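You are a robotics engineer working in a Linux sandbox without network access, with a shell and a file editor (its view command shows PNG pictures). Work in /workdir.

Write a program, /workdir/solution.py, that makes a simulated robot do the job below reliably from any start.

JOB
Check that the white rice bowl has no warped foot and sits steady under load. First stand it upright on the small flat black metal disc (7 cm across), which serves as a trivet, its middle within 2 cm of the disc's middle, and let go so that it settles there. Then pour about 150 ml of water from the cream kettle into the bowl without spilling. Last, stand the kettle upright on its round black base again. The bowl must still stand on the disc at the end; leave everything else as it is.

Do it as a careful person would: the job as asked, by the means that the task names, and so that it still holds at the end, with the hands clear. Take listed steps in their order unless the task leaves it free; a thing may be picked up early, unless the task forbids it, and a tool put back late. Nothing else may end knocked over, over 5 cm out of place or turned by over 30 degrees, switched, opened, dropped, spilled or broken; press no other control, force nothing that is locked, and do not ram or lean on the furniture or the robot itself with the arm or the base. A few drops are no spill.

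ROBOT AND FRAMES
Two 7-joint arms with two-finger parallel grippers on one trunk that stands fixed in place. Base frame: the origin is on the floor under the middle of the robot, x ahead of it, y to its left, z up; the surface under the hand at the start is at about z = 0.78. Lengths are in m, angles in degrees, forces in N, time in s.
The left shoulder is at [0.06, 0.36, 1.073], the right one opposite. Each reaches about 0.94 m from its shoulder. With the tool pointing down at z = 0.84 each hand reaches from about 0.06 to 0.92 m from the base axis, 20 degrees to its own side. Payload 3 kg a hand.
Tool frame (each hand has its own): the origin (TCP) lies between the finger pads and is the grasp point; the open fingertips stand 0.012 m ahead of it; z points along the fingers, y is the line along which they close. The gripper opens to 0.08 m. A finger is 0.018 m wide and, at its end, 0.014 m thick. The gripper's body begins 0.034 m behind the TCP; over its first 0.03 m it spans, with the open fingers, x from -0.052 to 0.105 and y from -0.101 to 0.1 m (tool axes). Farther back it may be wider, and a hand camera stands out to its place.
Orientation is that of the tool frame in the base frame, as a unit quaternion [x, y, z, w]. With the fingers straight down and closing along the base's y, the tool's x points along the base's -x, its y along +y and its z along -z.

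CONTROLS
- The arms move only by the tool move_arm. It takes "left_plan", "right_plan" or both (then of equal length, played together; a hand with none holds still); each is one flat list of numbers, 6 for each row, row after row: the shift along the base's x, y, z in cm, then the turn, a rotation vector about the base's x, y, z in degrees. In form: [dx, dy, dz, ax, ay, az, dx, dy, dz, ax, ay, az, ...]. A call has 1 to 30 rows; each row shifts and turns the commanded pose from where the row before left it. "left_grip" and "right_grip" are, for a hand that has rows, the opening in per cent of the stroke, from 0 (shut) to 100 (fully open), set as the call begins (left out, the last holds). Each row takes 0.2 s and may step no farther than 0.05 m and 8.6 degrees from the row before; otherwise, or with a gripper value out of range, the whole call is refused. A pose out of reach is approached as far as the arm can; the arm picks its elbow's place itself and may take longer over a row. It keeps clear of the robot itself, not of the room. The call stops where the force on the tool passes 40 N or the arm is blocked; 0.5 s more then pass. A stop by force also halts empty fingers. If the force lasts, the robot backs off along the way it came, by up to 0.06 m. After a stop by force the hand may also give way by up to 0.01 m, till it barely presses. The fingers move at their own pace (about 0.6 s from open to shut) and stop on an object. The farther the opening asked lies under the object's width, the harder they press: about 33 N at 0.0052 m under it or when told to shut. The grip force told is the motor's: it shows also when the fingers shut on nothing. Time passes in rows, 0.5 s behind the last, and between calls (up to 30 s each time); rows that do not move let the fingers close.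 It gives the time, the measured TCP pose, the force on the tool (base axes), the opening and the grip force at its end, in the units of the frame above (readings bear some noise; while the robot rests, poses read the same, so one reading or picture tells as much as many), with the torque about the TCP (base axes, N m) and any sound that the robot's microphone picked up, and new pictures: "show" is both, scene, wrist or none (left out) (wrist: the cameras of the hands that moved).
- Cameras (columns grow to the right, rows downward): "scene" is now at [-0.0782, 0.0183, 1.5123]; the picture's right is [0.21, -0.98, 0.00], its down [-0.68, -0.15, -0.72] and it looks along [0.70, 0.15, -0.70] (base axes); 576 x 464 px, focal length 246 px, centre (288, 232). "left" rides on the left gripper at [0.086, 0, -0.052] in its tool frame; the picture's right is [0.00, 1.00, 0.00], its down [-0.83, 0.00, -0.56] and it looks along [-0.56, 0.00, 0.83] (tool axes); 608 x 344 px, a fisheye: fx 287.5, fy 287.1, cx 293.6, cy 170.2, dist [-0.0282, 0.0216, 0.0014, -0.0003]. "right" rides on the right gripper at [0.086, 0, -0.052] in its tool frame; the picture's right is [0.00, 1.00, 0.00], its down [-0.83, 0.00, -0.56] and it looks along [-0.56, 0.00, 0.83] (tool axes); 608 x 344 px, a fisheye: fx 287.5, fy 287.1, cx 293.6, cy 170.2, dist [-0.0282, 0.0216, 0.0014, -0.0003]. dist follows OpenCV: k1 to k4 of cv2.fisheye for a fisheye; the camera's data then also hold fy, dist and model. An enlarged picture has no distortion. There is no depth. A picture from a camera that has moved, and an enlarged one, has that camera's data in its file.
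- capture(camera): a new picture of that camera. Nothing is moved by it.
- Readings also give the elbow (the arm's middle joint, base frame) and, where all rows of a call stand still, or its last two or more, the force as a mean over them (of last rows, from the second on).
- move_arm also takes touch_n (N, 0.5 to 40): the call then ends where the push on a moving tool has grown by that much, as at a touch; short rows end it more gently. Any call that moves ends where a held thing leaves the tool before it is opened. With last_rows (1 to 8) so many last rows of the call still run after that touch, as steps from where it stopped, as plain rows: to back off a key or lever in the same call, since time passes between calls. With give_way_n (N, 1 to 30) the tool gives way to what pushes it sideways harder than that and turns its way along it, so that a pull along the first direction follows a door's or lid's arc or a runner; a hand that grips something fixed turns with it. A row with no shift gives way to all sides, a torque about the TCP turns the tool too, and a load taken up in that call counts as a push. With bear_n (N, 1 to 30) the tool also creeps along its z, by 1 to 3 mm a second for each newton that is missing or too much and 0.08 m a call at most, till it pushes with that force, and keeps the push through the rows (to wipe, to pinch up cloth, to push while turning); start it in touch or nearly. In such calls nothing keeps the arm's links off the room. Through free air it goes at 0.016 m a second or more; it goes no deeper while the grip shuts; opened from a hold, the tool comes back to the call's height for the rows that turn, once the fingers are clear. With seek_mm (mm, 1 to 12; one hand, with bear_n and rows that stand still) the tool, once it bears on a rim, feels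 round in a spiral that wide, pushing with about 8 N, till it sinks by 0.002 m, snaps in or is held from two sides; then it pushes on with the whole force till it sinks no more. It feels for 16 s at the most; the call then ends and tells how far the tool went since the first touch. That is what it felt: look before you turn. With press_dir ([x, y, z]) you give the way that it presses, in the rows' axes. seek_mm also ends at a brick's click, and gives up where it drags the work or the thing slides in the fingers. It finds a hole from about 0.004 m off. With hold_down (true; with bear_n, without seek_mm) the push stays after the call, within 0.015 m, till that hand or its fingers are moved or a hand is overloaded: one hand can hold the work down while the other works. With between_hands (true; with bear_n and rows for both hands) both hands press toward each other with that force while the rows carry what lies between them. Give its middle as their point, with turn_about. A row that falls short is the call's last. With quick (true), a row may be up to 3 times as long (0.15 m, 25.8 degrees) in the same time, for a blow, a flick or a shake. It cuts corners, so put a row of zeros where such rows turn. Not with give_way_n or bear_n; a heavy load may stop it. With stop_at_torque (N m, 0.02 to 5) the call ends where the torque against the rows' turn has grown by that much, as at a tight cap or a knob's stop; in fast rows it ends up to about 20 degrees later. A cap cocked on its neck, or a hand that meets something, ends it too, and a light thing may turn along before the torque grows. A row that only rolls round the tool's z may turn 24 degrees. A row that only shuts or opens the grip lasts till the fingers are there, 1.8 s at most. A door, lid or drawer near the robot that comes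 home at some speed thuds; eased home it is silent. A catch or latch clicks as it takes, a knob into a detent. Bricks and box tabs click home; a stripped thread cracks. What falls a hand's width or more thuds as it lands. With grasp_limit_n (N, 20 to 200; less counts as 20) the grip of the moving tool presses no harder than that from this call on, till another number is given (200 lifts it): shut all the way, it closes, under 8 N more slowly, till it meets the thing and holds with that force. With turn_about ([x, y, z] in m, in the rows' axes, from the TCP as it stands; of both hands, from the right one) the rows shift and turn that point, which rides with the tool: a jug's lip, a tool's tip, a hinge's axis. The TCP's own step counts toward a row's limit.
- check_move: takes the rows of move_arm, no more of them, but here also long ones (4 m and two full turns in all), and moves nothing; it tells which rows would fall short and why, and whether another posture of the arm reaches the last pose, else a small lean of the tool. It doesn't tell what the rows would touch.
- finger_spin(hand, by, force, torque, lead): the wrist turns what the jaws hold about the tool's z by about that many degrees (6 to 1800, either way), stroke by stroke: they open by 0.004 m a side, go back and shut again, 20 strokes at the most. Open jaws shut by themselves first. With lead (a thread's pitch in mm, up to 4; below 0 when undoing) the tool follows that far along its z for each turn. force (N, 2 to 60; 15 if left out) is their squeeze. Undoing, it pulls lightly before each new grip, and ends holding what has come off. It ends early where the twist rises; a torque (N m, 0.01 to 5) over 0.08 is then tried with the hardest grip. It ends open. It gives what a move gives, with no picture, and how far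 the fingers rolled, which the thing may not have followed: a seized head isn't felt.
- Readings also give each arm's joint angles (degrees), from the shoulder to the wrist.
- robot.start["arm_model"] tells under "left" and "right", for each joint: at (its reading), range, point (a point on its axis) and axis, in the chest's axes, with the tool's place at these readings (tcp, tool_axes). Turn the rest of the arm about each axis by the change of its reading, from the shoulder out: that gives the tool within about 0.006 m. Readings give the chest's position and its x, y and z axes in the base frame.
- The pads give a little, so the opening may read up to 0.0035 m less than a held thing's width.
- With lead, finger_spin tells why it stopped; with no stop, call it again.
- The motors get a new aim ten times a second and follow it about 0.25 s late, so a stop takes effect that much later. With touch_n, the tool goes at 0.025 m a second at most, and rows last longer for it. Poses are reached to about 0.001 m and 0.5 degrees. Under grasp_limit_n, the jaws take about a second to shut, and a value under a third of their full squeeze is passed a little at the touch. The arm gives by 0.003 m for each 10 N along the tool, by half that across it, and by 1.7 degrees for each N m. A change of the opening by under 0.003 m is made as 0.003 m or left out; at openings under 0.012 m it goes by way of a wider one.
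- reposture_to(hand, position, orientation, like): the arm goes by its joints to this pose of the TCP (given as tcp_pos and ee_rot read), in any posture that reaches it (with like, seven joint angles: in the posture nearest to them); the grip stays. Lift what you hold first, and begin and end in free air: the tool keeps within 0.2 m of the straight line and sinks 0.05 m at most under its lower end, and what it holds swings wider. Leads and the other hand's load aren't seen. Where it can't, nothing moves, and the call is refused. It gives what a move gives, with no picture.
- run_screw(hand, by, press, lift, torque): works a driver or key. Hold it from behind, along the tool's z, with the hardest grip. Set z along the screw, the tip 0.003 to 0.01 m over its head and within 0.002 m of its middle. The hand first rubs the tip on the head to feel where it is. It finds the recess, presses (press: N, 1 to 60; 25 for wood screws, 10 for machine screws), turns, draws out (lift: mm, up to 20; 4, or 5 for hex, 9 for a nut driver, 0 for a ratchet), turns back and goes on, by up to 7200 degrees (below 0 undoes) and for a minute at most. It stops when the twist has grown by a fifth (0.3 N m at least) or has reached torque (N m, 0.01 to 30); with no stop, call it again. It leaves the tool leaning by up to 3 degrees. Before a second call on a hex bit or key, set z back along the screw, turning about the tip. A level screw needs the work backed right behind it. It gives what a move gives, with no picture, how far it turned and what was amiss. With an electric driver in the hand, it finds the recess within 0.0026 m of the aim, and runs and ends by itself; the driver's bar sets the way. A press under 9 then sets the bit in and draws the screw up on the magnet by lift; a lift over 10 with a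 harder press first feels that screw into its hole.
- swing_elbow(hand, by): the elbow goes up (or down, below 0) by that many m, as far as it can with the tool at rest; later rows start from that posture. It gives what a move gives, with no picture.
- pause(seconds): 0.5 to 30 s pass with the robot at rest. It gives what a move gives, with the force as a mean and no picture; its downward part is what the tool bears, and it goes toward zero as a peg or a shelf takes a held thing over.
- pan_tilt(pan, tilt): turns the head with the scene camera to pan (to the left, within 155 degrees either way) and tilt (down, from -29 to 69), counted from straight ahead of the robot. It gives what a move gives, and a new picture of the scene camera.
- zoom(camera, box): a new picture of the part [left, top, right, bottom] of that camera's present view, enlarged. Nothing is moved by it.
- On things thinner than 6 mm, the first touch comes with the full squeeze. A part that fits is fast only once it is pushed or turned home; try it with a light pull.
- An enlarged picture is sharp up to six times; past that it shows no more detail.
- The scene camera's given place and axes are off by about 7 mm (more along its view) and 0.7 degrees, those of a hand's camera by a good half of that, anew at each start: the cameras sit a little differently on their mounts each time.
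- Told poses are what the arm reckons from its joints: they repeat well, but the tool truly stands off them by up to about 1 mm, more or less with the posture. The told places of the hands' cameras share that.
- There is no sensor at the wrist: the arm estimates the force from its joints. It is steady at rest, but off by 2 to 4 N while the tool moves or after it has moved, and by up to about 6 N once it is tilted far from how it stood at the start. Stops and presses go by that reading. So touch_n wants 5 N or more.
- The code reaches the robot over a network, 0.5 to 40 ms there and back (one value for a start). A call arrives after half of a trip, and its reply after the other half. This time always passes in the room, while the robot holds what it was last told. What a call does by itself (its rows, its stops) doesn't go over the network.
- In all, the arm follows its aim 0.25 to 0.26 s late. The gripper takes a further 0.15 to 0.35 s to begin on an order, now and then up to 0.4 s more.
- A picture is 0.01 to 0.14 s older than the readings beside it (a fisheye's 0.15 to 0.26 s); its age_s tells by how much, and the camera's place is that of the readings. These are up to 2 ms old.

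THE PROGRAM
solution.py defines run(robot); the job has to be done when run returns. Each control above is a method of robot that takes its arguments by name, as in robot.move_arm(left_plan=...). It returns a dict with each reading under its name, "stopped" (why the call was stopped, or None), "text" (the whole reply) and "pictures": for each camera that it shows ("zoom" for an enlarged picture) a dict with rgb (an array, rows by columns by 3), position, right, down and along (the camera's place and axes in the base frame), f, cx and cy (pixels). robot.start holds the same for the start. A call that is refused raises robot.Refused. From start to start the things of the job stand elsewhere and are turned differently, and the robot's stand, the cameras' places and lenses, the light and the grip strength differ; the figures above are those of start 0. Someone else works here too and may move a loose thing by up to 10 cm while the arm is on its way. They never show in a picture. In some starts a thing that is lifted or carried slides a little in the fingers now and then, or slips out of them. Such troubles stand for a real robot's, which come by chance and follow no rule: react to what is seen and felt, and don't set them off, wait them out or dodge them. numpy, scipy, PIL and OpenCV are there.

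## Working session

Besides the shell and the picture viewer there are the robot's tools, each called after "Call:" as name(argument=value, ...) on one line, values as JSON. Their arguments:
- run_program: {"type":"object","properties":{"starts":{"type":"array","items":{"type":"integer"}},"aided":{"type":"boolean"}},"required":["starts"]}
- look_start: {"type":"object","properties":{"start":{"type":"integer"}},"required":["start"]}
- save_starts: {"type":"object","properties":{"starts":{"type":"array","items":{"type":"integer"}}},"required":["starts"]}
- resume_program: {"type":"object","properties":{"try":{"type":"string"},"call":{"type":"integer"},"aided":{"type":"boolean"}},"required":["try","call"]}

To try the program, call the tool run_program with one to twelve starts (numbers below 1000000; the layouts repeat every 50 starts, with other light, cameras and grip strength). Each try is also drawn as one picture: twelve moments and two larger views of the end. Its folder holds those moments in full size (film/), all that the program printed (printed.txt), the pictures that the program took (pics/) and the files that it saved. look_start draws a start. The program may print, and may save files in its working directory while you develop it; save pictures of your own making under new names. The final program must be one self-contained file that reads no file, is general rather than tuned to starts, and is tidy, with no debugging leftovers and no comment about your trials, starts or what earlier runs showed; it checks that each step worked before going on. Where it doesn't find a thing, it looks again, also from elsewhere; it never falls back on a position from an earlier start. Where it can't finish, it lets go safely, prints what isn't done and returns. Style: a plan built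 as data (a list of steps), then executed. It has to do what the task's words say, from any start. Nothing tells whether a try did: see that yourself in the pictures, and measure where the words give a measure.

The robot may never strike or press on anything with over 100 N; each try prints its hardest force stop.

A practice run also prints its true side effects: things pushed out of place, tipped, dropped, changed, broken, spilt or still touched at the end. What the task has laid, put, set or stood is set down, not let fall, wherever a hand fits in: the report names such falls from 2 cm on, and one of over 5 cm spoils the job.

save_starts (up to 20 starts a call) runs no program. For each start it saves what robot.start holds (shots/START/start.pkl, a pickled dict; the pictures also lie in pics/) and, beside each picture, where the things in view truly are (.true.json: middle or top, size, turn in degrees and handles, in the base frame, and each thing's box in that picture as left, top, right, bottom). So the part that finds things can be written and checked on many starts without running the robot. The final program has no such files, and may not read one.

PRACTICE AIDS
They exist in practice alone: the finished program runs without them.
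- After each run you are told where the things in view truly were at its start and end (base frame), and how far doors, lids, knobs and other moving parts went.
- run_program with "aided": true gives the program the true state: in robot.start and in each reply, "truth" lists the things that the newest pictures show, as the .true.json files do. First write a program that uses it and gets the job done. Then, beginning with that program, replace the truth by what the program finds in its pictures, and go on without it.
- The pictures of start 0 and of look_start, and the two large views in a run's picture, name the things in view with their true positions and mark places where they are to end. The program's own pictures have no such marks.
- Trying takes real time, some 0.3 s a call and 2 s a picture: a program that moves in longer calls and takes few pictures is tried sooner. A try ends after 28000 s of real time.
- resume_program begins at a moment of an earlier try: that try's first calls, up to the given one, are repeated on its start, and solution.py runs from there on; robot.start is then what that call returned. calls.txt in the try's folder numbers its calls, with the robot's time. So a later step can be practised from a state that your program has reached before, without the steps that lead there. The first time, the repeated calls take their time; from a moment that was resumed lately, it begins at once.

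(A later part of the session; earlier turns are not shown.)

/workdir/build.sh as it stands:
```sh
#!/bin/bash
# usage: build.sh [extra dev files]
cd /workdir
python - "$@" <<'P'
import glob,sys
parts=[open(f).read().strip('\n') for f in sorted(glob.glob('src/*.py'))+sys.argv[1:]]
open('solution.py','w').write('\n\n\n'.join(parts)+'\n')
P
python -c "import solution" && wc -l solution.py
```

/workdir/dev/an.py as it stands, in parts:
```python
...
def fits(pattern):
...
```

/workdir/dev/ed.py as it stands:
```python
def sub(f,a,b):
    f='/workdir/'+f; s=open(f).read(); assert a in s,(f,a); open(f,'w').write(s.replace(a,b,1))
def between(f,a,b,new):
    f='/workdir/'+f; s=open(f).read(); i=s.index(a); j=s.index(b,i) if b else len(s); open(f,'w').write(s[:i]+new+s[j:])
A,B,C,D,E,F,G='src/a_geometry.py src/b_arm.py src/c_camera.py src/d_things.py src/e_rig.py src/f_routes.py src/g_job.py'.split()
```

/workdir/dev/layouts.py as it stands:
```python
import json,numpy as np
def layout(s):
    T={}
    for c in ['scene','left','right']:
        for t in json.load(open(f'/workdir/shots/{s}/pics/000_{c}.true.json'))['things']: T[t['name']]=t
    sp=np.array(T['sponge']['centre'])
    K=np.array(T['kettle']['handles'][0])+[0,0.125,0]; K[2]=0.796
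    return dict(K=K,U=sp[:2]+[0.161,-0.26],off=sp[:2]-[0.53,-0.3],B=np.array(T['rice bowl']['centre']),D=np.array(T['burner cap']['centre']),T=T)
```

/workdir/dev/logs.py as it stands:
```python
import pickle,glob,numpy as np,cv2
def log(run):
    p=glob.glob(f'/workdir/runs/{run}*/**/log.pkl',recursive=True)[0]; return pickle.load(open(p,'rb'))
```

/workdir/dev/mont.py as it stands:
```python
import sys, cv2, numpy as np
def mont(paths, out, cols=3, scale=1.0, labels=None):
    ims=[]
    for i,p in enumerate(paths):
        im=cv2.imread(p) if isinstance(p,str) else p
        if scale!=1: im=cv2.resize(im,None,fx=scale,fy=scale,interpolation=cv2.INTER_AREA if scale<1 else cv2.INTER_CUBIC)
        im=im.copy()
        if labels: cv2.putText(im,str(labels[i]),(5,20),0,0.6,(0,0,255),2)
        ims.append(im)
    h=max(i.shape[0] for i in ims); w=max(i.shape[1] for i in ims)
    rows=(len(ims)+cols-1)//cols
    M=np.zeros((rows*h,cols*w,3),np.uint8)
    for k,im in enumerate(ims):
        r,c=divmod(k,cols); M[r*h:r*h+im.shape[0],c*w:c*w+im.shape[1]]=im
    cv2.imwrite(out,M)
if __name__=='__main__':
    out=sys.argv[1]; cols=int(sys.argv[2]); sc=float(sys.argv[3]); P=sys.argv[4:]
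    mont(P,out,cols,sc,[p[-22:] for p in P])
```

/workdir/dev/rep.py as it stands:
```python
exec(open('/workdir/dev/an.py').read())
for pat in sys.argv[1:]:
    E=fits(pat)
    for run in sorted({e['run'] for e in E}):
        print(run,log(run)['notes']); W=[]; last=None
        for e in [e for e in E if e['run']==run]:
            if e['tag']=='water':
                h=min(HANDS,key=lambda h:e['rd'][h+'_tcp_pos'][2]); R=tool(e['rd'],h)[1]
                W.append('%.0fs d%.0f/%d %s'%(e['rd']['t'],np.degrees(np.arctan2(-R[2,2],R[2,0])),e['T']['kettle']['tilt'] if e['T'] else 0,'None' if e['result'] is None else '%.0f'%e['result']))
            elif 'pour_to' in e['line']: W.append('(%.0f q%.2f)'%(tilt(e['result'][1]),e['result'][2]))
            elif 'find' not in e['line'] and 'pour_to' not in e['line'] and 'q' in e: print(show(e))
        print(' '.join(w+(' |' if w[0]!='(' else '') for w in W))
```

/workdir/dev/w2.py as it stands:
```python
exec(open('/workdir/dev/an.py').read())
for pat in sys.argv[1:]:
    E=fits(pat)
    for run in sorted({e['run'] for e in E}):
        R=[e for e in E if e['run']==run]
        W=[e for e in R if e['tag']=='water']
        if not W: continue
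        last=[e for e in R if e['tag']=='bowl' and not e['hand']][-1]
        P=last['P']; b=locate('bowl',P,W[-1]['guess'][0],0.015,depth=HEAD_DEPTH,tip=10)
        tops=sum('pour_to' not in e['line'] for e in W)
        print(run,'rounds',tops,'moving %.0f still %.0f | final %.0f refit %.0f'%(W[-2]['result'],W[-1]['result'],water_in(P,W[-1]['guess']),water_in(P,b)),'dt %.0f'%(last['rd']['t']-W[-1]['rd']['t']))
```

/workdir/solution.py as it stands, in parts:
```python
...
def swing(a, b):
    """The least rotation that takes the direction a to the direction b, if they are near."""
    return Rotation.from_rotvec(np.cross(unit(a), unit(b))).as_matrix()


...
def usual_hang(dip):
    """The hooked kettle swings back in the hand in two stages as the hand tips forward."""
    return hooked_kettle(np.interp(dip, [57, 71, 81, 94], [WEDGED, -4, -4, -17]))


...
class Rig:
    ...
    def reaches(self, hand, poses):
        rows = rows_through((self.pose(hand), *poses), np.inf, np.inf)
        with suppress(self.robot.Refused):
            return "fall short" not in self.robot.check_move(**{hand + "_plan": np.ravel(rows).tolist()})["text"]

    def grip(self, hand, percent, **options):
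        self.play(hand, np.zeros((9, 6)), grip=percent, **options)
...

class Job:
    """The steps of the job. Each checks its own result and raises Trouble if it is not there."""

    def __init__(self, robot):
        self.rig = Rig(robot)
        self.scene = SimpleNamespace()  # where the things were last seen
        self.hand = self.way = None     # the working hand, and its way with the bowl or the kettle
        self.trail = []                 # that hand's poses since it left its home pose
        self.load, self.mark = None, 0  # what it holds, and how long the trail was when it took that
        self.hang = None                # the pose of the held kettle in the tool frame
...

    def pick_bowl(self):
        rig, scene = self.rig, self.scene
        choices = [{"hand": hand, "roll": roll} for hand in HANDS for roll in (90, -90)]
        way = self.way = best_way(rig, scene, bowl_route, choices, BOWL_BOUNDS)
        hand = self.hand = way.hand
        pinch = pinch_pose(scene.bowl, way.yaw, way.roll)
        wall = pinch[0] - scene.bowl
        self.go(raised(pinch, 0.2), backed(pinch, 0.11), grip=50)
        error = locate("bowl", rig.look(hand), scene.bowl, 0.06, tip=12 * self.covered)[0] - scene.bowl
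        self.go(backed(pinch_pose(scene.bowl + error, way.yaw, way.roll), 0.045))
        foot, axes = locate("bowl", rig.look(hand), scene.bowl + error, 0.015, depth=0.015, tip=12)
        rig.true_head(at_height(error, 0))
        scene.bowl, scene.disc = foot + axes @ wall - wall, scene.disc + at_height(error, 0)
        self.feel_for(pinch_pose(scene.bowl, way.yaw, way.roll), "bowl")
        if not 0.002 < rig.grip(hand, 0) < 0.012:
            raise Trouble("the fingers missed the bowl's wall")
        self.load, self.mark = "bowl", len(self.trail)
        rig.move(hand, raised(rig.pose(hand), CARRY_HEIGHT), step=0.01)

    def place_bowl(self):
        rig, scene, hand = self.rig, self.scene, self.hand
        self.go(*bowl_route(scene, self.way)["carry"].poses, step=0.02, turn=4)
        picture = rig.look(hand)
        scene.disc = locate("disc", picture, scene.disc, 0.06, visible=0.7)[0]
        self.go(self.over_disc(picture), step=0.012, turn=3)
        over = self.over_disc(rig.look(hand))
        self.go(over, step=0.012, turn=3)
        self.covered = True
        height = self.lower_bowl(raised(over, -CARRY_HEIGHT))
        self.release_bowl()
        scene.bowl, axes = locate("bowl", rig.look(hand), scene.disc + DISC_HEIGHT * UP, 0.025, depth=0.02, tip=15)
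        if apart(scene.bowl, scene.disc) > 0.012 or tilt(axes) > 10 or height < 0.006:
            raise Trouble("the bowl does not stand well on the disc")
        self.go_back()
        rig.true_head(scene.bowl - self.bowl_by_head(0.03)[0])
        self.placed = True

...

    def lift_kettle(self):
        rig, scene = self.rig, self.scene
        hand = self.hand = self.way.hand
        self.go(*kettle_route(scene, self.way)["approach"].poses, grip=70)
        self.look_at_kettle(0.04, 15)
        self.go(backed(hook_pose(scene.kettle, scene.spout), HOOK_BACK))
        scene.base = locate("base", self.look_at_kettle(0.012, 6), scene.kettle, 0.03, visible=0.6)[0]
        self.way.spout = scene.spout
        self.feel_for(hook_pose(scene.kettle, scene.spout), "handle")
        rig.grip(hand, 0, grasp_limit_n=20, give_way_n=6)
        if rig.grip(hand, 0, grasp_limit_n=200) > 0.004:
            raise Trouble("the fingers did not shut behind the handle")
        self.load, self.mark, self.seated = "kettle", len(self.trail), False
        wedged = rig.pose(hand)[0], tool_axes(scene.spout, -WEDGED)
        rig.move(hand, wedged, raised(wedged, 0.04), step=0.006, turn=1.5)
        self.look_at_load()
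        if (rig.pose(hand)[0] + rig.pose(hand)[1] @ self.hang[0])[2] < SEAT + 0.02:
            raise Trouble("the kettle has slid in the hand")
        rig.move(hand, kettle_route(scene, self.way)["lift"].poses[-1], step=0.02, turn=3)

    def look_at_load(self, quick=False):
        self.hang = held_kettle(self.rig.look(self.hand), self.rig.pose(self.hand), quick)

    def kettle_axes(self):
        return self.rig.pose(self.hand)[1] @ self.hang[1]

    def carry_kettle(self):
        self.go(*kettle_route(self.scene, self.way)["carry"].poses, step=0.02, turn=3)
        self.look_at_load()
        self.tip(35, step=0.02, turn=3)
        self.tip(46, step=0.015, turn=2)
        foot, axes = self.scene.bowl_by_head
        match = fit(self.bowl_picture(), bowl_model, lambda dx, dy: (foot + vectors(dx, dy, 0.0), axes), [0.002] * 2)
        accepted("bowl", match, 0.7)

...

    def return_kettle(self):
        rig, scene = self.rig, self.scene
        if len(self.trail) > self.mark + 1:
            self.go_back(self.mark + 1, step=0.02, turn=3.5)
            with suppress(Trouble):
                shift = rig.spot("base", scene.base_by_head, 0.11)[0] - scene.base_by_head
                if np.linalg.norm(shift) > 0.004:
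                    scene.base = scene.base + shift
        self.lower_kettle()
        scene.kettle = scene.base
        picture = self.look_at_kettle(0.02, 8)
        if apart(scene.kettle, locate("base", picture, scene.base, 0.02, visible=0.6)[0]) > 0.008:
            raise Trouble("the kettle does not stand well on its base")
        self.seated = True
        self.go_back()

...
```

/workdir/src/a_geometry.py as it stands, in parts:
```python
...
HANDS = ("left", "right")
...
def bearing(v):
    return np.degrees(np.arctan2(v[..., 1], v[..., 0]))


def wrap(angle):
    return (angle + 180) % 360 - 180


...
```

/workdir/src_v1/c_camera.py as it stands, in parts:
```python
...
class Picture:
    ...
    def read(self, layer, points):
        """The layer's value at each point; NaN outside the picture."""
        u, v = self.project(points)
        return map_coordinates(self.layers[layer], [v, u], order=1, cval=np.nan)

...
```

```bash
cd /workdir && export OMP_NUM_THREADS=1; python dev/s2.py 041; python dev/w2.py 041; python dev/rep.py 041_start171 | grep -v pour_to | grep -v over_disc | cut -c1-1200 | tail -62
```

```text
041_start121 bowl 2mm/3° kettle 4mm/0° z0.894 onset d81/76 123,125,127,134 d93 => 119 ; 156,154,157,168 d95 => 154 | b:r k:l-55 t:r-38 t:r-38 t:r-8 k:l-53 kq0.25
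    041 121 61 carry_kettle/tip         kettle H n3 q0.25 err    2    2   -2   tilt 42.8/44 yaw -0.4
    041 121 62 carry_kettle/tip         kettle H n3 q0.24 err    1    2   -2   tilt 53.8/54 yaw -0.7
041_start156 bowl 4mm/3° kettle 3mm/0° z0.894 onset d84/76 116,122,128,134 d96 => 152 | b:l k:l-54 t:r-38 k:l-55 kq0.32
    041 156 39 plan_again               base   z n3 q0.39 err    3   -2    0   tilt  0.0/0
    041 156 102 pour/look_at_load        kettle H n3 q0.39 err   -2   -8   -1   tilt 78.2/75 yaw -1.6
041_start159 bowl 5mm/5° kettle 1mm/0° z0.894 onset d84/76 129,132,133,135 d93 => 123 ; 147,155,158,163 d94 => 150 | b:l k:l-54 t:r-38 k:l-54 kq0.37
    041 159 129 pour/look_at_load        kettle H n3 q0.38 err   -1  -11   -1   tilt 76.9/74 yaw 0.2
    041 159 132 ower_kettle/look_at_load kettle H n6 q0.50 err   -2    3   -8   tilt  4.9/9 yaw 0.3
041_start163 bowl 4mm/5° kettle 1mm/0° z0.894 onset d82/78 124,123,130,133 d88 => 147 | b:l k:l-51 t:r-38 k:l-50 kq0.59
041_start171 bowl 5mm/5° kettle 1mm/0° z0.894 onset d79/74 120,123,122,146 d85 => 132 ; 161,159,161,164 d88 => 148 | b:r k:l-56 t:r-38 t:r-38 t:r-38 t:r-38 k:l-53 kq0.29
041_start175 bowl 7mm/5° kettle 4mm/0° z0.894 onset d81/76 114,126,126,132 d93 => 125 ; 151,153,156,162 d94 => 152 | b:r k:l-56 t:r-38 k:l-54 kq0.31
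041_start121 rounds 2 moving 168 still 154 | final 155 refit 156 dt 45
041_start156 rounds 1 moving 134 still 152 | final 151 refit 154 dt 41
041_start159 rounds 2 moving 163 still 150 | final 151 refit 148 dt 44
041_start163 rounds 1 moving 133 still 147 | final 147 refit 146 dt 45
041_start171 rounds 2 moving 164 still 148 | final 147 refit 148 dt 40
041_start175 rounds 2 moving 162 still 152 | final 151 refit 149 dt 42
041 171 22 rn_kettle/look_at_kettle kettle H n3 q0.50 err   -1    2    0   tilt  0.0/0 yaw 0.3
041 171 23 le/stroke/look_at_kettle kettle H n2 q0.50 err    0    2    0   tilt  0.0/0 yaw 0.3
041 171 24 le/stroke/look_at_kettle kettle H n3 q0.62 err   -1    1    0   tilt  0.0/0 yaw -0.4
041 171 25 le/stroke/look_at_kettle kettle H n2 q0.44 err   -0    1    0   tilt  0.0/0 yaw -0.4
041 171 26 le/stroke/look_at_kettle kettle H n3 q0.63 err   -1    1    0   tilt  0.0/0 yaw -0.4
041 171 27 le/stroke/look_at_kettle kettle H n2 q0.46 err   -0   -1    0   tilt  0.0/0 yaw -0.4
041 171 28 le/stroke/look_at_kettle kettle H n3 q0.63 err   -1    1    0   tilt  0.0/0 yaw -0.5
041 171 29 le/stroke/look_at_kettle kettle H n2 q0.45 err   -0   -1    0   tilt  0.0/0 yaw -0.5
041 171 30 le/stroke/look_at_kettle kettle H n3 q0.62 err   -1    1    0   tilt  0.0/0 yaw -0.1
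041 171 31 rn_kettle/look_at_kettle kettle H n3 q0.66 err   -1    1    0   tilt  0.0/0 yaw -0.3
041 171 32 le/stroke/look_at_kettle kettle H n2 q0.51 err   -1   -1    0   tilt  0.0/0 yaw -0.3
041 171 33 le/stroke/look_at_kettle kettle H n3 q0.68 err   -1    2    0   tilt  0.0/0 yaw -0.5
041 171 34 le/stroke/look_at_kettle kettle H n2 q0.54 err   -0    1    0   tilt  0.0/0 yaw -0.5
041 171 35 le/stroke/look_at_kettle kettle H n3 q0.68 err   -2    2    0   tilt  0.0/0 yaw -0.5
041 171 36 le/stroke/look_at_kettle kettle H n2 q0.54 err   -1    1    0   tilt  0.0/0 yaw -0.5
041 171 37 le/stroke/look_at_kettle kettle H n3 q0.71 err   -1    1    0   tilt  0.0/0 yaw -0.5
041 171 38 le/stroke/look_at_kettle kettle H n2 q0.45 err   -0    0    0   tilt  0.0/0 yaw -0.5
041 171 39 le/stroke/look_at_kettle kettle H n3 q0.71 err   -1    2    0   tilt  0.0/0 yaw -0.8
041 171 40 rn_kettle/look_at_kettle kettle H n3 q0.69 err   -1    2    0   tilt  0.0/0 yaw -0.6
041 171 41 le/stroke/look_at_kettle kettle H n2 q0.49 err   -0    1    0   tilt  0.0/0 yaw -0.6
041 171 42 le/stroke/look_at_kettle kettle H n3 q0.71 err   -1    1    0   tilt  0.0/0 yaw -0.3
041 171 43 le/stroke/look_at_kettle kettle H n2 q0.47 err   -0    1    0   tilt  0.0/0 yaw -0.3
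041 171 44 le/stroke/look_at_kettle kettle H n3 q0.71 err   -2    2    0   tilt  0.0/0 yaw -0.3
041 171 45 le/stroke/look_at_kettle kettle H n2 q0.39 err   -0    2    0   tilt  0.0/0 yaw -0.3
041 171 46 le/stroke/look_at_kettle kettle H n3 q0.69 err   -1    1    0   tilt  0.0/0 yaw -0.4
041 171 47 le/stroke/look_at_kettle kettle H n2 q0.38 err    1    2    0   tilt  0.0/0 yaw -0.4
041 171 48 le/stroke/look_at_kettle kettle H n3 q0.63 err   -1    1    0   tilt  0.0/0 yaw -0.4
041 171 49 rn_kettle/look_at_kettle kettle H n3 q0.67 err    0    2    0   tilt  0.0/0 yaw -0.7
041 171 50 le/stroke/look_at_kettle kettle H n2 q0.36 err    2    2    0   tilt  0.0/0 yaw -0.7
041 171 51 le/stroke/look_at_kettle kettle H n3 q0.60 err   -0    2    0   tilt  0.0/0 yaw 0.0
041 171 52 le/stroke/look_at_kettle kettle H n2 q0.35 err    1    2    0   tilt  0.0/0 yaw 0.0
041 171 53 le/stroke/look_at_kettle kettle H n3 q0.54 err   -0    1    0   tilt  0.0/0 yaw 0.2
041 171 54 le/stroke/look_at_kettle kettle H n2 q0.36 err    1    1    0   tilt  0.0/0 yaw 0.2
041 171 55 le/stroke/look_at_kettle kettle H n3 q0.55 err    2    3    0   tilt  0.0/0 yaw -1.5
041 171 56 survey/bowl_stands       bowl   z n5 q0.65 err   -3    1    2   tilt  5.4/5
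041 171 63 plan_again/bowl_by_head  bowl   z n5 q0.66 err   -3    1    2   tilt  5.4/5
041 171 64 plan_again               base   z n3 q0.46 err    6    2   -0   tilt  0.0/0
041 171 65 ft_kettle/look_at_kettle kettle H n3 q0.57 err    1   -0    0   tilt  0.0/0 yaw -1.1
041 171 66 ft_kettle/look_at_kettle kettle H n3 q0.63 err   -0   -1    0   tilt  0.0/0 yaw -0.3
041 171 67 lift_kettle              base   H n2 q0.48 err   -0   -2    0   tilt  0.0/0
041 171 68 lift_kettle/look_at_load kettle H n6 q0.67 err   -1   -0    1   tilt  4.4/5 yaw -0.0
041 171 69 lift_kettle/look_at_load kettle H n6 q0.67 err   -1   -0    1   tilt  4.4/5 yaw -0.0
041 171 70 lift_kettle/look_at_load kettle H n6 q0.67 err   -1   -0    1   tilt  4.4/5 yaw 0.0
041 171 71 arry_kettle/look_at_load kettle H n6 q0.58 err   -2   -3    4   tilt 25.9/25 yaw -0.1
041 171 72 arry_kettle/look_at_load kettle H n6 q0.60 err   -1   -0    1   tilt 24.8/25 yaw -0.2
041 171 73 arry_kettle/look_at_load kettle H n6 q0.59 err   -1    0    0   tilt 24.6/25 yaw -0.1
041 171 74 carry_kettle/tip         kettle H n3 q0.52 err   -1   -2    2   tilt 40.3/40 yaw -0.0
041 171 75 carry_kettle/tip         kettle H n3 q0.51 err   -2   -2    2   tilt 50.9/51 yaw 0.7
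041 171 76 carry_kettle             bowl   z n2 q0.64 err   -3    1    2   tilt  5.4/5
041 171 121 pour/look_at_load        kettle H n3 q0.39 err   -3   -3    1   tilt 67.5/67 yaw 1.0
041 171 156 pour/look_at_load        kettle H n3 q0.31 err   -3   -3   -0   tilt 71.1/71 yaw 0.5
041 171 158 return_kettle            base   z n3 q0.62 err    7    1   -0   tilt  0.0/0
041 171 159 ower_kettle/look_at_load kettle H n6 q0.65 err   -1   -0    1   tilt  4.8/5 yaw -0.5
041 171 160 ower_kettle/look_at_load kettle H n6 q0.65 err   -1   -0    1   tilt  4.8/5 yaw -0.6
041 171 161 ower_kettle/look_at_load kettle H n6 q0.65 err   -1   -0    1   tilt  4.8/5 yaw -0.5
041 171 162 ower_kettle/look_at_load kettle H n6 q0.67 err   -1   -1    1   tilt  0.4/0 yaw -0.2
041 171 163 ower_kettle/look_at_load kettle H n6 q0.67 err   -1   -1    1   tilt  0.4/0 yaw -0.4
041 171 164 ower_kettle/look_at_load kettle H n6 q0.67 err   -1   -1    1   tilt  0.4/0 yaw -0.2
041 171 165 rn_kettle/look_at_kettle kettle H n3 q0.63 err   -1   -1    0   tilt  0.0/0 yaw 0.3
041 171 166 return_kettle            base   H n2 q0.49 err   -1   -2    0   tilt  0.0/0
041 171 167 survey/bowl_stands       bowl   z n5 q0.66 err   -2   -0    0   tilt  5.4/5
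(54 q0.49) 426s d49/54 0 | (57 q0.47) 427s d52/57 0 | (60 q0.47) 429s d55/60 0 | (63 q0.45) 430s d58/63 0 | (66 q0.45) 432s d61/65 0 | (68 q0.43) 433s d64/68 0 | (71 q0.45) 434s d67/70 0 | (73 q0.42) 436s d70/72 0 | (74 q0.42) 437s d73/74 0 | (75 q0.36) 439s d76/72 0 | (75 q0.36) 440s d79/74 14 | (78 q0.33) 442s d82/77 35 | 443s d82/77 58 | 444s d82/77 67 | (79 q0.35) 445s d83/78 79 | 446s d83/78 86 | 447s d83/78 98 | 448s d83/78 104 | 449s d83/78 108 | 450s d83/78 115 | 452s d83/78 114 | (79 q0.32) 452s d84/78 116 | 454s d84/78 120 | 455s d84/78 121 | (79 q0.32) 456s d85/78 120 | 457s d85/78 123 | (78 q0.31) 458s d85/78 122 | 459s d85/78 146 | 467s d70/67 132 | (70 q0.37) 468s d73/69 131 | (73 q0.36) 470s d76/72 131 | (75 q0.33) 471s d79/75 131 | (78 q0.34) 472s d82/77 131 | (79 q0.34) 474s d84/78 131 | 475s d83/78 149 | 476s d83/78 132 | (79 q0.31) 477s d84/78 130 | 478s d84/78 151 | 479s d84/78 147 | (79 q0.30) 480s d85/78 150 | 481s d85/78 150 | (79 q0.33) 482s d86/78 152 | 483s d86/78 154 | 484s d86/78 155 | (80 q0.29) 485s d87/78 152 | 486s d87/78 159 | 487s d87/78 160 | 488s d87/78 160 | 489s d87/78 161 | 490s d87/78 159 | (80 q0.29) 491s d88/79 161 | 492s d88/79 164 | 500s 
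```

```bash
cd /workdir && export OMP_NUM_THREADS=1 && cat > dev/tw.py <<'P'
exec(open('/workdir/dev/an.py').read())
for pat in sys.argv[1:]:
  for d in sorted(glob.glob(f'/workdir/runs/{pat}*')):
    R=fits(os.path.basename(d))
    if not R: continue
    K=[e for e in R if 'turn_kettle' in e['line'] and e['tag']=='kettle' and np.count_nonzero(e['spans'])==3]
    y=[bearing(e['result'][1][:,0]) for e in K]
    g=[max(e['rd'][h+'_gripper_force'] for h in HANDS) for e in R if 'over_disc' in e['line']]
    f=[min(e['rd'][h+'_ft_force'][2] for h in HANDS) for e in R if 'lift_kettle/look_at_load' in e['line']]
    N=[n for n in log(R[0]['run'])['notes'] if len(n)==4 and n[1][0]=='t']
    print(R[0]['run'],'grip',g[:1],'Fz',f[:1],[int(x) for x,e in zip(np.round(wrap(np.diff(y))),K[1:]) if 'stroke' in e['line']],[(n[2][0],round(n[3][1]),round(n[3][2])) for n in N])
P
python dev/tw.py 034 035 036 037 040 041
```

```text
034_start105 grip [29.1] Fz [] [-34, -37, -34, -37] [('r', -9, 77)]
034_start109 grip [21.6] Fz [] [-31, -37, -22] [('r', 14, 57)]
034_start110 grip [23.2] Fz [] [-28, -35, -35, -32, -11] [('r', 10, 66), ('r', 9, 66)]
034_start118 grip [40.0] Fz [] [-37, -38, -36, -35, 5] [('r', -14, 75), ('r', -39, 75)]
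034_start121 grip [23.2] Fz [] [-18, -5, -5, -9, -33, -34, -28, -10, -3] [('r', -46, 80), ('r', -48, 77), ('r', -62, 82)]
035_start111 grip [37.0] Fz [] [-36, -37, -38, -37] [('r', -2, 82)]
035_start112 grip [23.9] Fz [] [-32, -36, -35, -36, -5] [('r', 11, 81), ('r', -15, 80)]
035_start114 grip [40.3] Fz [] [-37, -38, -18] [('r', 17, 67)]
035_start115 grip [42.0] Fz [] [-37, -38, -38, -31] [('r', -22, 82)]
035_start116 grip [40.6] Fz [] [-37, -37, -39, -32] [('r', 14, 62)]
035_start117 grip [39.5] Fz [] [-36, -37, -36, -38] [('r', -8, 82)]
035_start119 grip [32.2] Fz [] [-37, -37, -11] [('r', 21, 72)]
035_start120 grip [26.1] Fz [] [-25, -36, -33] [('r', 16, 74)]
035_start122 grip [32.0] Fz [] [-22, -26, -34, -8, 7, -7, 7, -4] [('r', 15, 67), ('r', 11, 66)]
035_start123 grip [44.0] Fz [] [-37, -39, -10] [('r', 26, 81)]
035_start124 grip [35.3] Fz [] [-37, -37, -6] [('l', -27, 68)]
036_start127 grip [33.5] Fz [] [-37, -38, -29] [('r', 8, 79)]
036_start128 grip [32.5] Fz [] [-36, -36, -35] [('r', -4, 79)]
036_start129 grip [26.7] Fz [] [-30, -37, -34, -36, -9] [('r', 13, 75), ('r', 14, 75)]
036_start130 grip [40.6] Fz [] [-38, -39, -38, -26] [('r', 17, 67)]
036_start131 grip [26.3] Fz [] [-35, -37, -8] [('r', 9, 81)]
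036_start132 grip [30.9] Fz [] [-36, -37, -32] [('r', 54, 83)]
036_start134 grip [24.9] Fz [] [-36, -37, -31] [('r', 38, 83)]
036_start135 grip [24.6] Fz [] [-28, -35, -36, -6] [('r', 9, 83)]
036_start136 grip [30.0] Fz [] [-35, -37, -36] [('r', 5, 82)]
036_start138 grip [34.8] Fz [] [-38, -39, -35, -33] [('r', 7, 82)]
036_start139 grip [25.5] Fz [] [-13, -2, -2, -2, -23, -17, -25, -31, -25, -3] [('r', -14, 82), ('r', -23, 81), ('r', -40, 82)]
037_start113 grip [44.2] Fz [-18.1] [-37, -38, -39, -26] [('r', -37, 65)]
037_start133 grip [30.4] Fz [-16.1] [-37, -37, -38, -31] [('r', -32, 71)]
040_start102 grip [38.8] Fz [-11.7] [-36, -38, -37, -33] [('r', 18, 82)]
040_start125 grip [42.7] Fz [-11.8] [-37, -39, -37, -38] [('r', -67, 74)]
041_start121 grip [23.7] Fz [-11.8] [-15, -5, -4, -25, -10, -30, -29, -19, -5] [('r', -46, 80), ('r', -51, 78), ('r', -63, 80)]
041_start156 grip [45.2] Fz [-15.2] [-37, -37, -38, -31] [('r', -24, 82)]
041_start159 grip [29.9] Fz [-11.4] [-35, -36, -38, -33] [('r', 15, 58)]
041_start163 grip [41.9] Fz [-19.3] [-37, -37, -37, -29] [('r', -40, 65)]
041_start171 grip [21.7] Fz [-11.0] [-9, -7, -5, -11, -18, -3, -14, -3, -5, -18, -6, -8, -21, -8, -9] [('r', -48, 81), ('r', -40, 80), ('r', -51, 78), ('r', -61, 78)]
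041_start175 grip [27.0] Fz [-15.8] [-33, -37, -37, -37] [('r', -61, 75)]
```

```bash
cd /workdir && python - <<'P'
exec(open('dev/ed.py').read())
sub(G,'''            self.look_at_load()
            R = swing(self.kettle_axes()''','''            self.hang = usual_hang(0)
            with suppress(Trouble):
                self.look_at_load()
            R = swing(self.kettle_axes()''')
sub(E,'''.tolist()})["text"]
''','''.tolist()})["text"]
        return False
''')
sub(G,'''class Job:
''','''class Job:
''')
sub(G,'''    def carry_kettle(self):
''','''    def carry_kettle(self):
        """Brings the lip over the bowl, and makes sure that the bowl has not stirred meanwhile."""
''')
sub(G,'''    def lift_kettle(self):
''','''    def lift_kettle(self):
        """Shuts the fingers behind the handle, so that its bar is caught however weak their grip is."""
''')
sub(G,'''    def return_kettle(self):
''','''    def return_kettle(self):
        """Looks whether the base has been moved, sets the kettle on it and checks its seat."""
''')
sub(G,'''    def pick_bowl(self):
''','''    def pick_bowl(self):
        """Looks at the bowl twice on the way in, pinches its wall and lifts it."""
''')
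sub(G,'''    def place_bowl(self):
''','''    def place_bowl(self):
        """Sets the bowl down on the disc by touch, lets go and looks how it has settled."""
''')
P
cp -r src src_v2; ./build.sh; python dev/unused.py; awk 'length>120{print FILENAME": "FNR": "length}' solution.py; grep -n "truth\|open(\|pickle\|print(" solution.py
```

```text
1283 solution.py
unused {'_', '__init__'}
undefined set()
always {'job'}
1272:            print(f"Could not {name}: {trouble}.")
1280:        print(f"Done: the bowl stands on the disc with about {job.water:.0f} ml, the kettle on its base.")
1283:        print("Not done:", "; ".join(goal for goal, missed in GOALS if missed(job)) or "the last check")
```

Call:
run_program(starts=[40,41,42,43,44])

```text
start 40: the program ran to its end; ended at 310 s after 186 calls; force stops 0; side effects: none; picture: runs/042_start40/film.png
truly, at the start (base frame, m): rice bowl middle [0.748, 0.047, 0.812], turned -173.0 degrees; burner cap middle [0.4, 0.177, 0.788], turned 66.0 degrees; kettle middle [0.84, -0.202, 0.894], turned -90.0 degrees; mug middle [0.763, 0.313, 0.828], turned -80.0 degrees; sponge middle [0.58, -0.3, 0.795]; microwave power dial middle [0.64, 0.547, 0.974], turned to 180.0 degrees (shut 0.0, open 180.0); kettle lid middle [0.841, -0.174, 0.995], turned to -0.0 degrees (shut 0.0, open 82.0); mug middle [0.896, 0.188, 0.828], turned -103.0 degrees; mug middle [0.901, 0.062, 0.828], turned -86.0 degrees; urn tap lever middle [0.585, -0.56, 0.953], turned to 0.0 degrees (shut 0.0, open 60.0); mug middle [0.899, 0.312, 0.828], turned -92.0 degrees; kettle switch middle [0.743, -0.226, 0.818], turned to -0.0 degrees (shut 0.0, open 14.0); microwave timer dial middle [0.64, 0.547, 0.877], turned to -0.0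 degrees (shut 0.0, open 300.0); urn lid middle [0.741, -0.56, 1.187], turned -90.0 degrees
truly, at the end (base frame, m): rice bowl middle [0.405, 0.175, 0.828], turned -149.0 degrees; burner cap middle [0.4, 0.177, 0.788], turned 66.0 degrees; kettle middle [0.824, -0.149, 0.894], turned 126.0 degrees; urn tap lever middle [0.585, -0.56, 0.953], turned to 0.0 degrees (shut 0.0, open 60.0); urn lid middle [0.741, -0.56, 1.187], turned -90.0 degrees; microwave power dial middle [0.64, 0.547, 0.974], turned to 180.0 degrees (shut 0.0, open 180.0)
truly, parts that move: microwave power dial turns from 0 (shut) to 180 (open) degrees: 180 at the start, 180 to 180 on the way, 180 at the end; kettle lid turns from 0 (shut) to 82 (open) degrees: -0 at the start, -0 to 2.2 on the way, -0 at the end; urn tap lever turns from 0 (shut) to 60 (open) degrees: 0 at the start, 0 to 0 on the way, 0 at the end; kettle switch turns from 0 (shut) to 14 (open) degrees: -0 at the start, -0 to -0 on the way, 0 at the end; microwave timer dial turns from 0 (shut) to 300 (open) degrees: -0 at the start, -0 to -0 on the way, -0 at the end; urn heat dial turns from 180 (shut) to 0 (open) degrees: 180 at the start, 180 to 180 on the way, 180 at the end; lunch box lid turns from 0 (shut) to 105 (open) degrees: -0 at the start, -0 to -0 on the way, -0 at the end
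Done: the bowl stands on the disc with about 145 ml, the kettle on its base.

start 41: the program ran to its end; ended at 335 s after 255 calls; force stops 0; side effects: none; picture: runs/042_start41/film.png
truly, at the start (base frame, m): rice bowl middle [0.585, 0.225, 0.812], turned -93.0 degrees; burner cap middle [0.413, 0.312, 0.788], turned 71.0 degrees; kettle middle [0.79, -0.083, 0.894], turned -90.0 degrees; kettle lid middle [0.791, -0.055, 0.995], turned to -0.0 degrees (shut 0.0, open 82.0); microwave power dial middle [0.59, 0.547, 0.974], turned to 180.0 degrees (shut 0.0, open 180.0); kettle switch middle [0.693, -0.107, 0.818], turned to -0.0 degrees (shut 0.0, open 14.0); microwave timer dial middle [0.59, 0.547, 0.877], turned to -0.0 degrees (shut 0.0, open 300.0); kettle base middle [0.79, -0.052, 0.791], turned -90.0 degrees; sponge middle [0.53, -0.3, 0.795]; mug middle [0.713, 0.432, 0.828], turned -80.0 degrees; urn lid middle [0.691, -0.56, 1.187], turned -90.0 degrees
truly, at the end (base frame, m): rice bowl middle [0.417, 0.312, 0.828], turned -42.0 degrees; burner cap middle [0.413, 0.312, 0.788], turned 71.0 degrees; kettle middle [0.76, -0.059, 0.894], turned -167.0 degrees; urn lid middle [0.691, -0.56, 1.187], turned -90.0 degrees; urn tap lever middle [0.535, -0.56, 0.953], turned to 0.0 degrees (shut 0.0, open 60.0); microwave power dial middle [0.59, 0.547, 0.974], turned to 180.0 degrees (shut 0.0, open 180.0)
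truly, parts that move: kettle lid turns from 0 (shut) to 82 (open) degrees: -0 at the start, -0 to 1.7 on the way, -0 at the end; microwave power dial turns from 0 (shut) to 180 (open) degrees: 180 at the start, 180 to 180 on the way, 180 at the end; kettle switch turns from 0 (shut) to 14 (open) degrees: -0 at the start, -0 to -0 on the way, 0 at the end; microwave timer dial turns from 0 (shut) to 300 (open) degrees: -0 at the start, -0 to -0 on the way, -0 at the end; urn tap lever turns from 0 (shut) to 60 (open) degrees: 0 at the start, 0 to 0 on the way, 0 at the end; urn heat dial turns from 180 (shut) to 0 (open) degrees: 180 at the start, 180 to 180 on the way, 180 at the end
Could not pick up the bowl: the bowl is not where it should be.
Done: the bowl stands on the disc with about 157 ml, the kettle on its base.

start 42: the program ran to its end; ended at 319 s after 190 calls; force stops 0; side effects: none; picture: runs/042_start42/film.png
truly, at the start (base frame, m): rice bowl middle [0.781, 0.104, 0.812], turned 142.0 degrees; burner cap middle [0.506, 0.076, 0.788], turned -92.0 degrees; kettle middle [0.894, -0.123, 0.894], turned -90.0 degrees; sponge middle [0.58, -0.25, 0.795]; urn tap lever middle [0.585, -0.51, 0.953], turned to 0.0 degrees (shut 0.0, open 60.0); urn heat dial middle [0.632, -0.45, 0.831], turned to 180.0 degrees (shut 180.0, open 0.0); kettle switch middle [0.797, -0.147, 0.818], turned to -0.0 degrees (shut 0.0, open 14.0); kettle lid middle [0.895, -0.095, 0.995], turned to -0.0 degrees (shut 0.0, open 82.0); urn middle [0.715, -0.51, 0.975], turned -90.0 degrees
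truly, at the end (base frame, m): rice bowl middle [0.51, 0.073, 0.828], turned -179.0 degrees; burner cap middle [0.506, 0.076, 0.788], turned -92.0 degrees; kettle middle [0.878, -0.068, 0.894], turned 129.0 degrees; urn tap lever middle [0.585, -0.51, 0.953], turned to 0.0 degrees (shut 0.0, open 60.0); urn lid middle [0.741, -0.51, 1.187], turned -90.0 degrees; microwave power dial middle [0.64, 0.597, 0.974], turned to 180.0 degrees (shut 0.0, open 180.0)
truly, parts that move: urn tap lever turns from 0 (shut) to 60 (open) degrees: 0 at the start, 0 to 0 on the way, 0 at the end; urn heat dial turns from 180 (shut) to 0 (open) degrees: 180 at the start, 180 to 180 on the way, 180 at the end; kettle switch turns from 0 (shut) to 14 (open) degrees: -0 at the start, -0 to -0 on the way, 0 at the end; kettle lid turns from 0 (shut) to 82 (open) degrees: -0 at the start, -0 to 2.8 on the way, -0 at the end; microwave power dial turns from 0 (shut) to 180 (open) degrees: 180 at the start, 180 to 180 on the way, 180 at the end; microwave timer dial turns from 0 (shut) to 300 (open) degrees: -0 at the start, -0 to -0 on the way, -0 at the end
Done: the bowl stands on the disc with about 153 ml, the kettle on its base.

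start 43: the program ran to its end; ended at 287 s after 166 calls; force stops 0; side effects: none; picture: runs/042_start43/film.png
truly, at the start (base frame, m): rice bowl middle [0.627, -0.06, 0.812], turned -93.0 degrees; burner cap middle [0.344, 0.217, 0.788], turned -98.0 degrees; kettle middle [0.79, -0.274, 0.894], turned -90.0 degrees; mug middle [0.713, 0.241, 0.828], turned -80.0 degrees; urn tap lever middle [0.535, -0.51, 0.953], turned to 0.0 degrees (shut 0.0, open 60.0); sponge middle [0.53, -0.25, 0.795]; mug middle [0.849, 0.24, 0.828], turned -92.0 degrees; mug middle [0.846, 0.116, 0.828], turned -103.0 degrees; urn heat dial middle [0.582, -0.45, 0.831], turned to 180.0 degrees (shut 180.0, open 0.0); urn lid middle [0.691, -0.51, 1.187], turned -90.0 degrees; kettle lid middle [0.791, -0.246, 0.995], turned to -0.0 degrees (shut 0.0, open 82.0); kettle switch middle [0.693, -0.298, 0.818], turned to -0.0 degrees (shut 0.0, open 14.0); mug middle [0.851, -0.01, 0.828], turned -86.0 degrees; microwave power dial middle [0.59, 0.597, 0.974], turned to 180.0 degrees (shut 0.0, open 180.0); tea towel middle [0.371, -0.553, 0.781], its own corners [[0.291, -0.4, 0.782], [0.289, -0.696, 0.781], [0.442, -0.703, 0.781], [0.444, -0.407, 0.782]], 100% lying open; urn middle [0.665, -0.51, 0.975], turned -90.0 degrees
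truly, at the end (base frame, m): rice bowl middle [0.345, 0.216, 0.828], turned -51.0 degrees; burner cap middle [0.344, 0.217, 0.788], turned -98.0 degrees; kettle middle [0.776, -0.217, 0.894], turned 121.0 degrees; urn lid middle [0.691, -0.51, 1.187], turned -90.0 degrees; urn tap lever middle [0.535, -0.51, 0.953], turned to 0.0 degrees (shut 0.0, open 60.0); microwave power dial middle [0.59, 0.597, 0.974], turned to 180.0 degrees (shut 0.0, open 180.0)
truly, parts that move: urn tap lever turns from 0 (shut) to 60 (open) degrees: 0 at the start, 0 to 0 on the way, 0 at the end; urn heat dial turns from 180 (shut) to 0 (open) degrees: 180 at the start, 180 to 180 on the way, 180 at the end; kettle lid turns from 0 (shut) to 82 (open) degrees: -0 at the start, -0 to 2.1 on the way, -0 at the end; kettle switch turns from 0 (shut) to 14 (open) degrees: -0 at the start, -0 to -0 on the way, 0 at the end; microwave power dial turns from 0 (shut) to 180 (open) degrees: 180 at the start, 180 to 180 on the way, 180 at the end; microwave timer dial turns from 0 (shut) to 300 (open) degrees: -0 at the start, -0 to -0 on the way, -0 at the end; lunch box lid turns from 0 (shut) to 105 (open) degrees: -0 at the start, -0 to -0 on the way, -0 at the end
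Done: the bowl stands on the disc with about 140 ml, the kettle on its base.

start 44: the program ran to its end; ended at 132 s after 247 calls; force stops 0; side effects: burner cap tipped; burner cap on the floor; burner cap was pushed out of place; picture: runs/042_start44/film.png
truly, at the start (base frame, m): rice bowl middle [0.589, 0.119, 0.812], turned 112.0 degrees; burner cap middle [0.35, 0.24, 0.788], turned 51.0 degrees; kettle middle [0.79, -0.052, 0.894], turned -90.0 degrees; kettle lid middle [0.791, -0.024, 0.995], turned to -0.0 degrees (shut 0.0, open 82.0); microwave power dial middle [0.59, 0.597, 0.974], turned to 180.0 degrees (shut 0.0, open 180.0); urn lid middle [0.691, -0.51, 1.187], turned -90.0 degrees; kettle switch middle [0.693, -0.076, 0.818], turned to -0.0 degrees (shut 0.0, open 14.0); sponge middle [0.53, -0.25, 0.795]; mug middle [0.713, 0.463, 0.828], turned -80.0 degrees; microwave timer dial middle [0.59, 0.597, 0.877], turned to -0.0 degrees (shut 0.0, open 300.0); urn tap lever middle [0.535, -0.51, 0.953], turned to 0.0 degrees (shut 0.0, open 60.0)
truly, at the end (base frame, m): rice bowl middle [0.59, 0.112, 0.812], turned 107.0 degrees; burner cap middle [-0.463, 0.293, 0.005], turned 157.0 degrees; kettle middle [0.79, -0.052, 0.894], turned -90.0 degrees; urn lid middle [0.691, -0.51, 1.187], turned -90.0 degrees; urn tap lever middle [0.535, -0.51, 0.953], turned to 0.0 degrees (shut 0.0, open 60.0); microwave power dial middle [0.59, 0.597, 0.974], turned to 180.0 degrees (shut 0.0, open 180.0)
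truly, parts that move: kettle lid turns from 0 (shut) to 82 (open) degrees: -0 at the start, -0 to -0 on the way, -0 at the end; microwave power dial turns from 0 (shut) to 180 (open) degrees: 180 at the start, 180 to 180 on the way, 180 at the end; kettle switch turns from 0 (shut) to 14 (open) degrees: -0 at the start, -0 to -0 on the way, -0 at the end; microwave timer dial turns from 0 (shut) to 300 (open) degrees: -0 at the start, -0 to -0 on the way, -0 at the end; urn tap lever turns from 0 (shut) to 60 (open) degrees: 0 at the start, 0 to 0 on the way, 0 at the end
Could not stand the bowl on the disc: the disc is not where it should be.
Could not find the things: the bowl, the disc or the kettle is not to be seen.
Could not find the things: the bowl, the disc or the kettle is not to be seen.
Could not find the things: the bowl, the disc or the kettle is not to be seen.
Could not find the things: the bowl, the disc or the kettle is not to be seen.
Could not find the things: the bowl, the disc or the kettle is not to be seen.
Could not find the things: the bowl, the disc or the kettle is not to be seen.
Could not find the things: the bowl, the disc or the kettle is not to be seen.
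Could not find the things: the bowl, the disc or the kettle is not to be seen.
Could not find the things: the bowl, the disc or the kettle is not to be seen.
Could not find the things: the bowl, the disc or the kettle is not to be seen.
Could not find the things: the bowl, the disc or the kettle is not to be seen.
Not done: standing the bowl on the disc; pouring 150 ml into the bowl
```

```bash
cd /workdir && head -30 runs/042_start44/calls.txt; ls runs/042_start44/pics | grep png | head -40 | tr '\n' ' '; ls runs/042_start44 runs/042_start44/film
```

```text
1 3.3 s move_arm
2 7.6 s move_arm
3 8.6 s pan_tilt
4 8.7 s zoom
5 8.8 s zoom
6 9.0 s zoom
7 11.1 s check_move
8 11.5 s check_move
9 12.0 s check_move
10 12.5 s check_move
11 18.8 s move_arm
12 20.3 s move_arm
13 22.0 s move_arm
14 23.2 s move_arm
15 24.1 s move_arm
16 26.7 s move_arm
17 29.4 s move_arm
18 30.9 s move_arm
19 33.0 s move_arm
20 35.2 s move_arm
21 36.1 s move_arm
22 39.9 s move_arm
23 41.7 s move_arm
24 44.5 s move_arm
25 45.8 s move_arm
26 47.0 s move_arm
27 53.5 s move_arm
28 54.5 s pan_tilt
29 54.6 s zoom
30 54.7 s zoom
000_left.png 000_right.png 000_scene.png 004_scene.png 005_zoom.png 006_zoom.png 007_zoom.png 015_right.png 017_right.png 026_right.png 036_scene.png 037_zoom.png 038_zoom.png 039_zoom.png 040_zoom.png 041_scene.png 042_zoom.png 043_zoom.png 044_zoom.png 045_zoom.png 046_scene.png 047_zoom.png 048_zoom.png 049_zoom.png 050_zoom.png 051_scene.png 052_zoom.png 053_zoom.png 054_zoom.png 055_zoom.png 056_scene.png 057_zoom.png 058_zoom.png 059_zoom.png 060_zoom.png 061_scene.png 062_zoom.png 063_zoom.png 064_zoom.png 065_zoom.png runs/042_start44:
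calls.txt
film
film.png
pics
printed.txt
solution.py

runs/042_start44/film:
00_0s.png
01_35s.png
02_55s.png
03_66s.png
04_76s.png
05_87s.png
06_94s.png
07_104s.png
08_115s.png
09_124s.png
10_128s.png
11_132s.png
```

View /workdir/runs/042_start44/film.png

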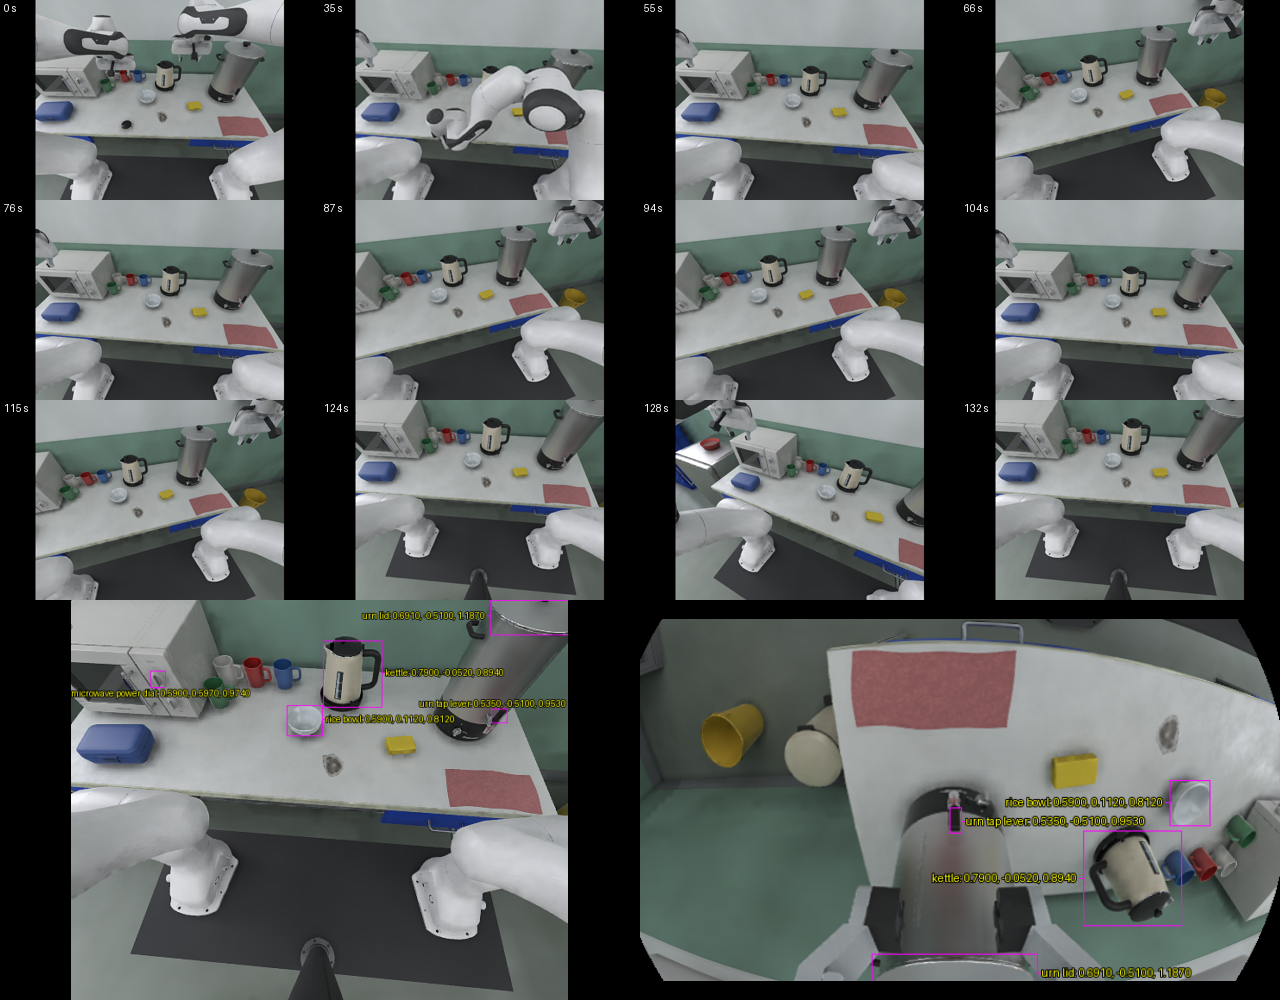

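```bash
cd /workdir && export OMP_NUM_THREADS=1 && cat > /tmp/w.py <<'P'
exec(open('/workdir/dev/v0.py').read())
d='/workdir/runs/042_start44/'
mont([cv2.imread(d+f) for f in ['pics/004_scene.png','pics/015_right.png','pics/017_right.png','pics/026_right.png','film/01_35s.png','pics/036_scene.png']],'/tmp/m.png',3)
P
python /tmp/w.py; cat runs/042_start44/pics/026_right.json runs/042_start44/pics/017_right.json
```

```text
{"position": [0.3073, 0.1721, 0.9105], "right": [-0.7892, -0.5375, -0.297], "down": [-0.6039, 0.5911, 0.5347], "along": [-0.1119, 0.6013, -0.7912], "f": 287.5, "cx": 293.6, "cy": 170.2, "fy": 287.1, "dist": [-0.0282, 0.0216, 0.0014, -0.0003], "model": "fisheye", "age_s": 0.22}{"position": [0.4861, 0.0526, 0.922], "right": [-0.9359, 0.2015, -0.2888], "down": [0.0158, 0.8434, 0.537], "along": [0.3517, 0.4981, -0.7926], "f": 287.5, "cx": 293.6, "cy": 170.2, "fy": 287.1, "dist": [-0.0282, 0.0216, 0.0014, -0.0003], "model": "fisheye", "age_s": 0.227}
```

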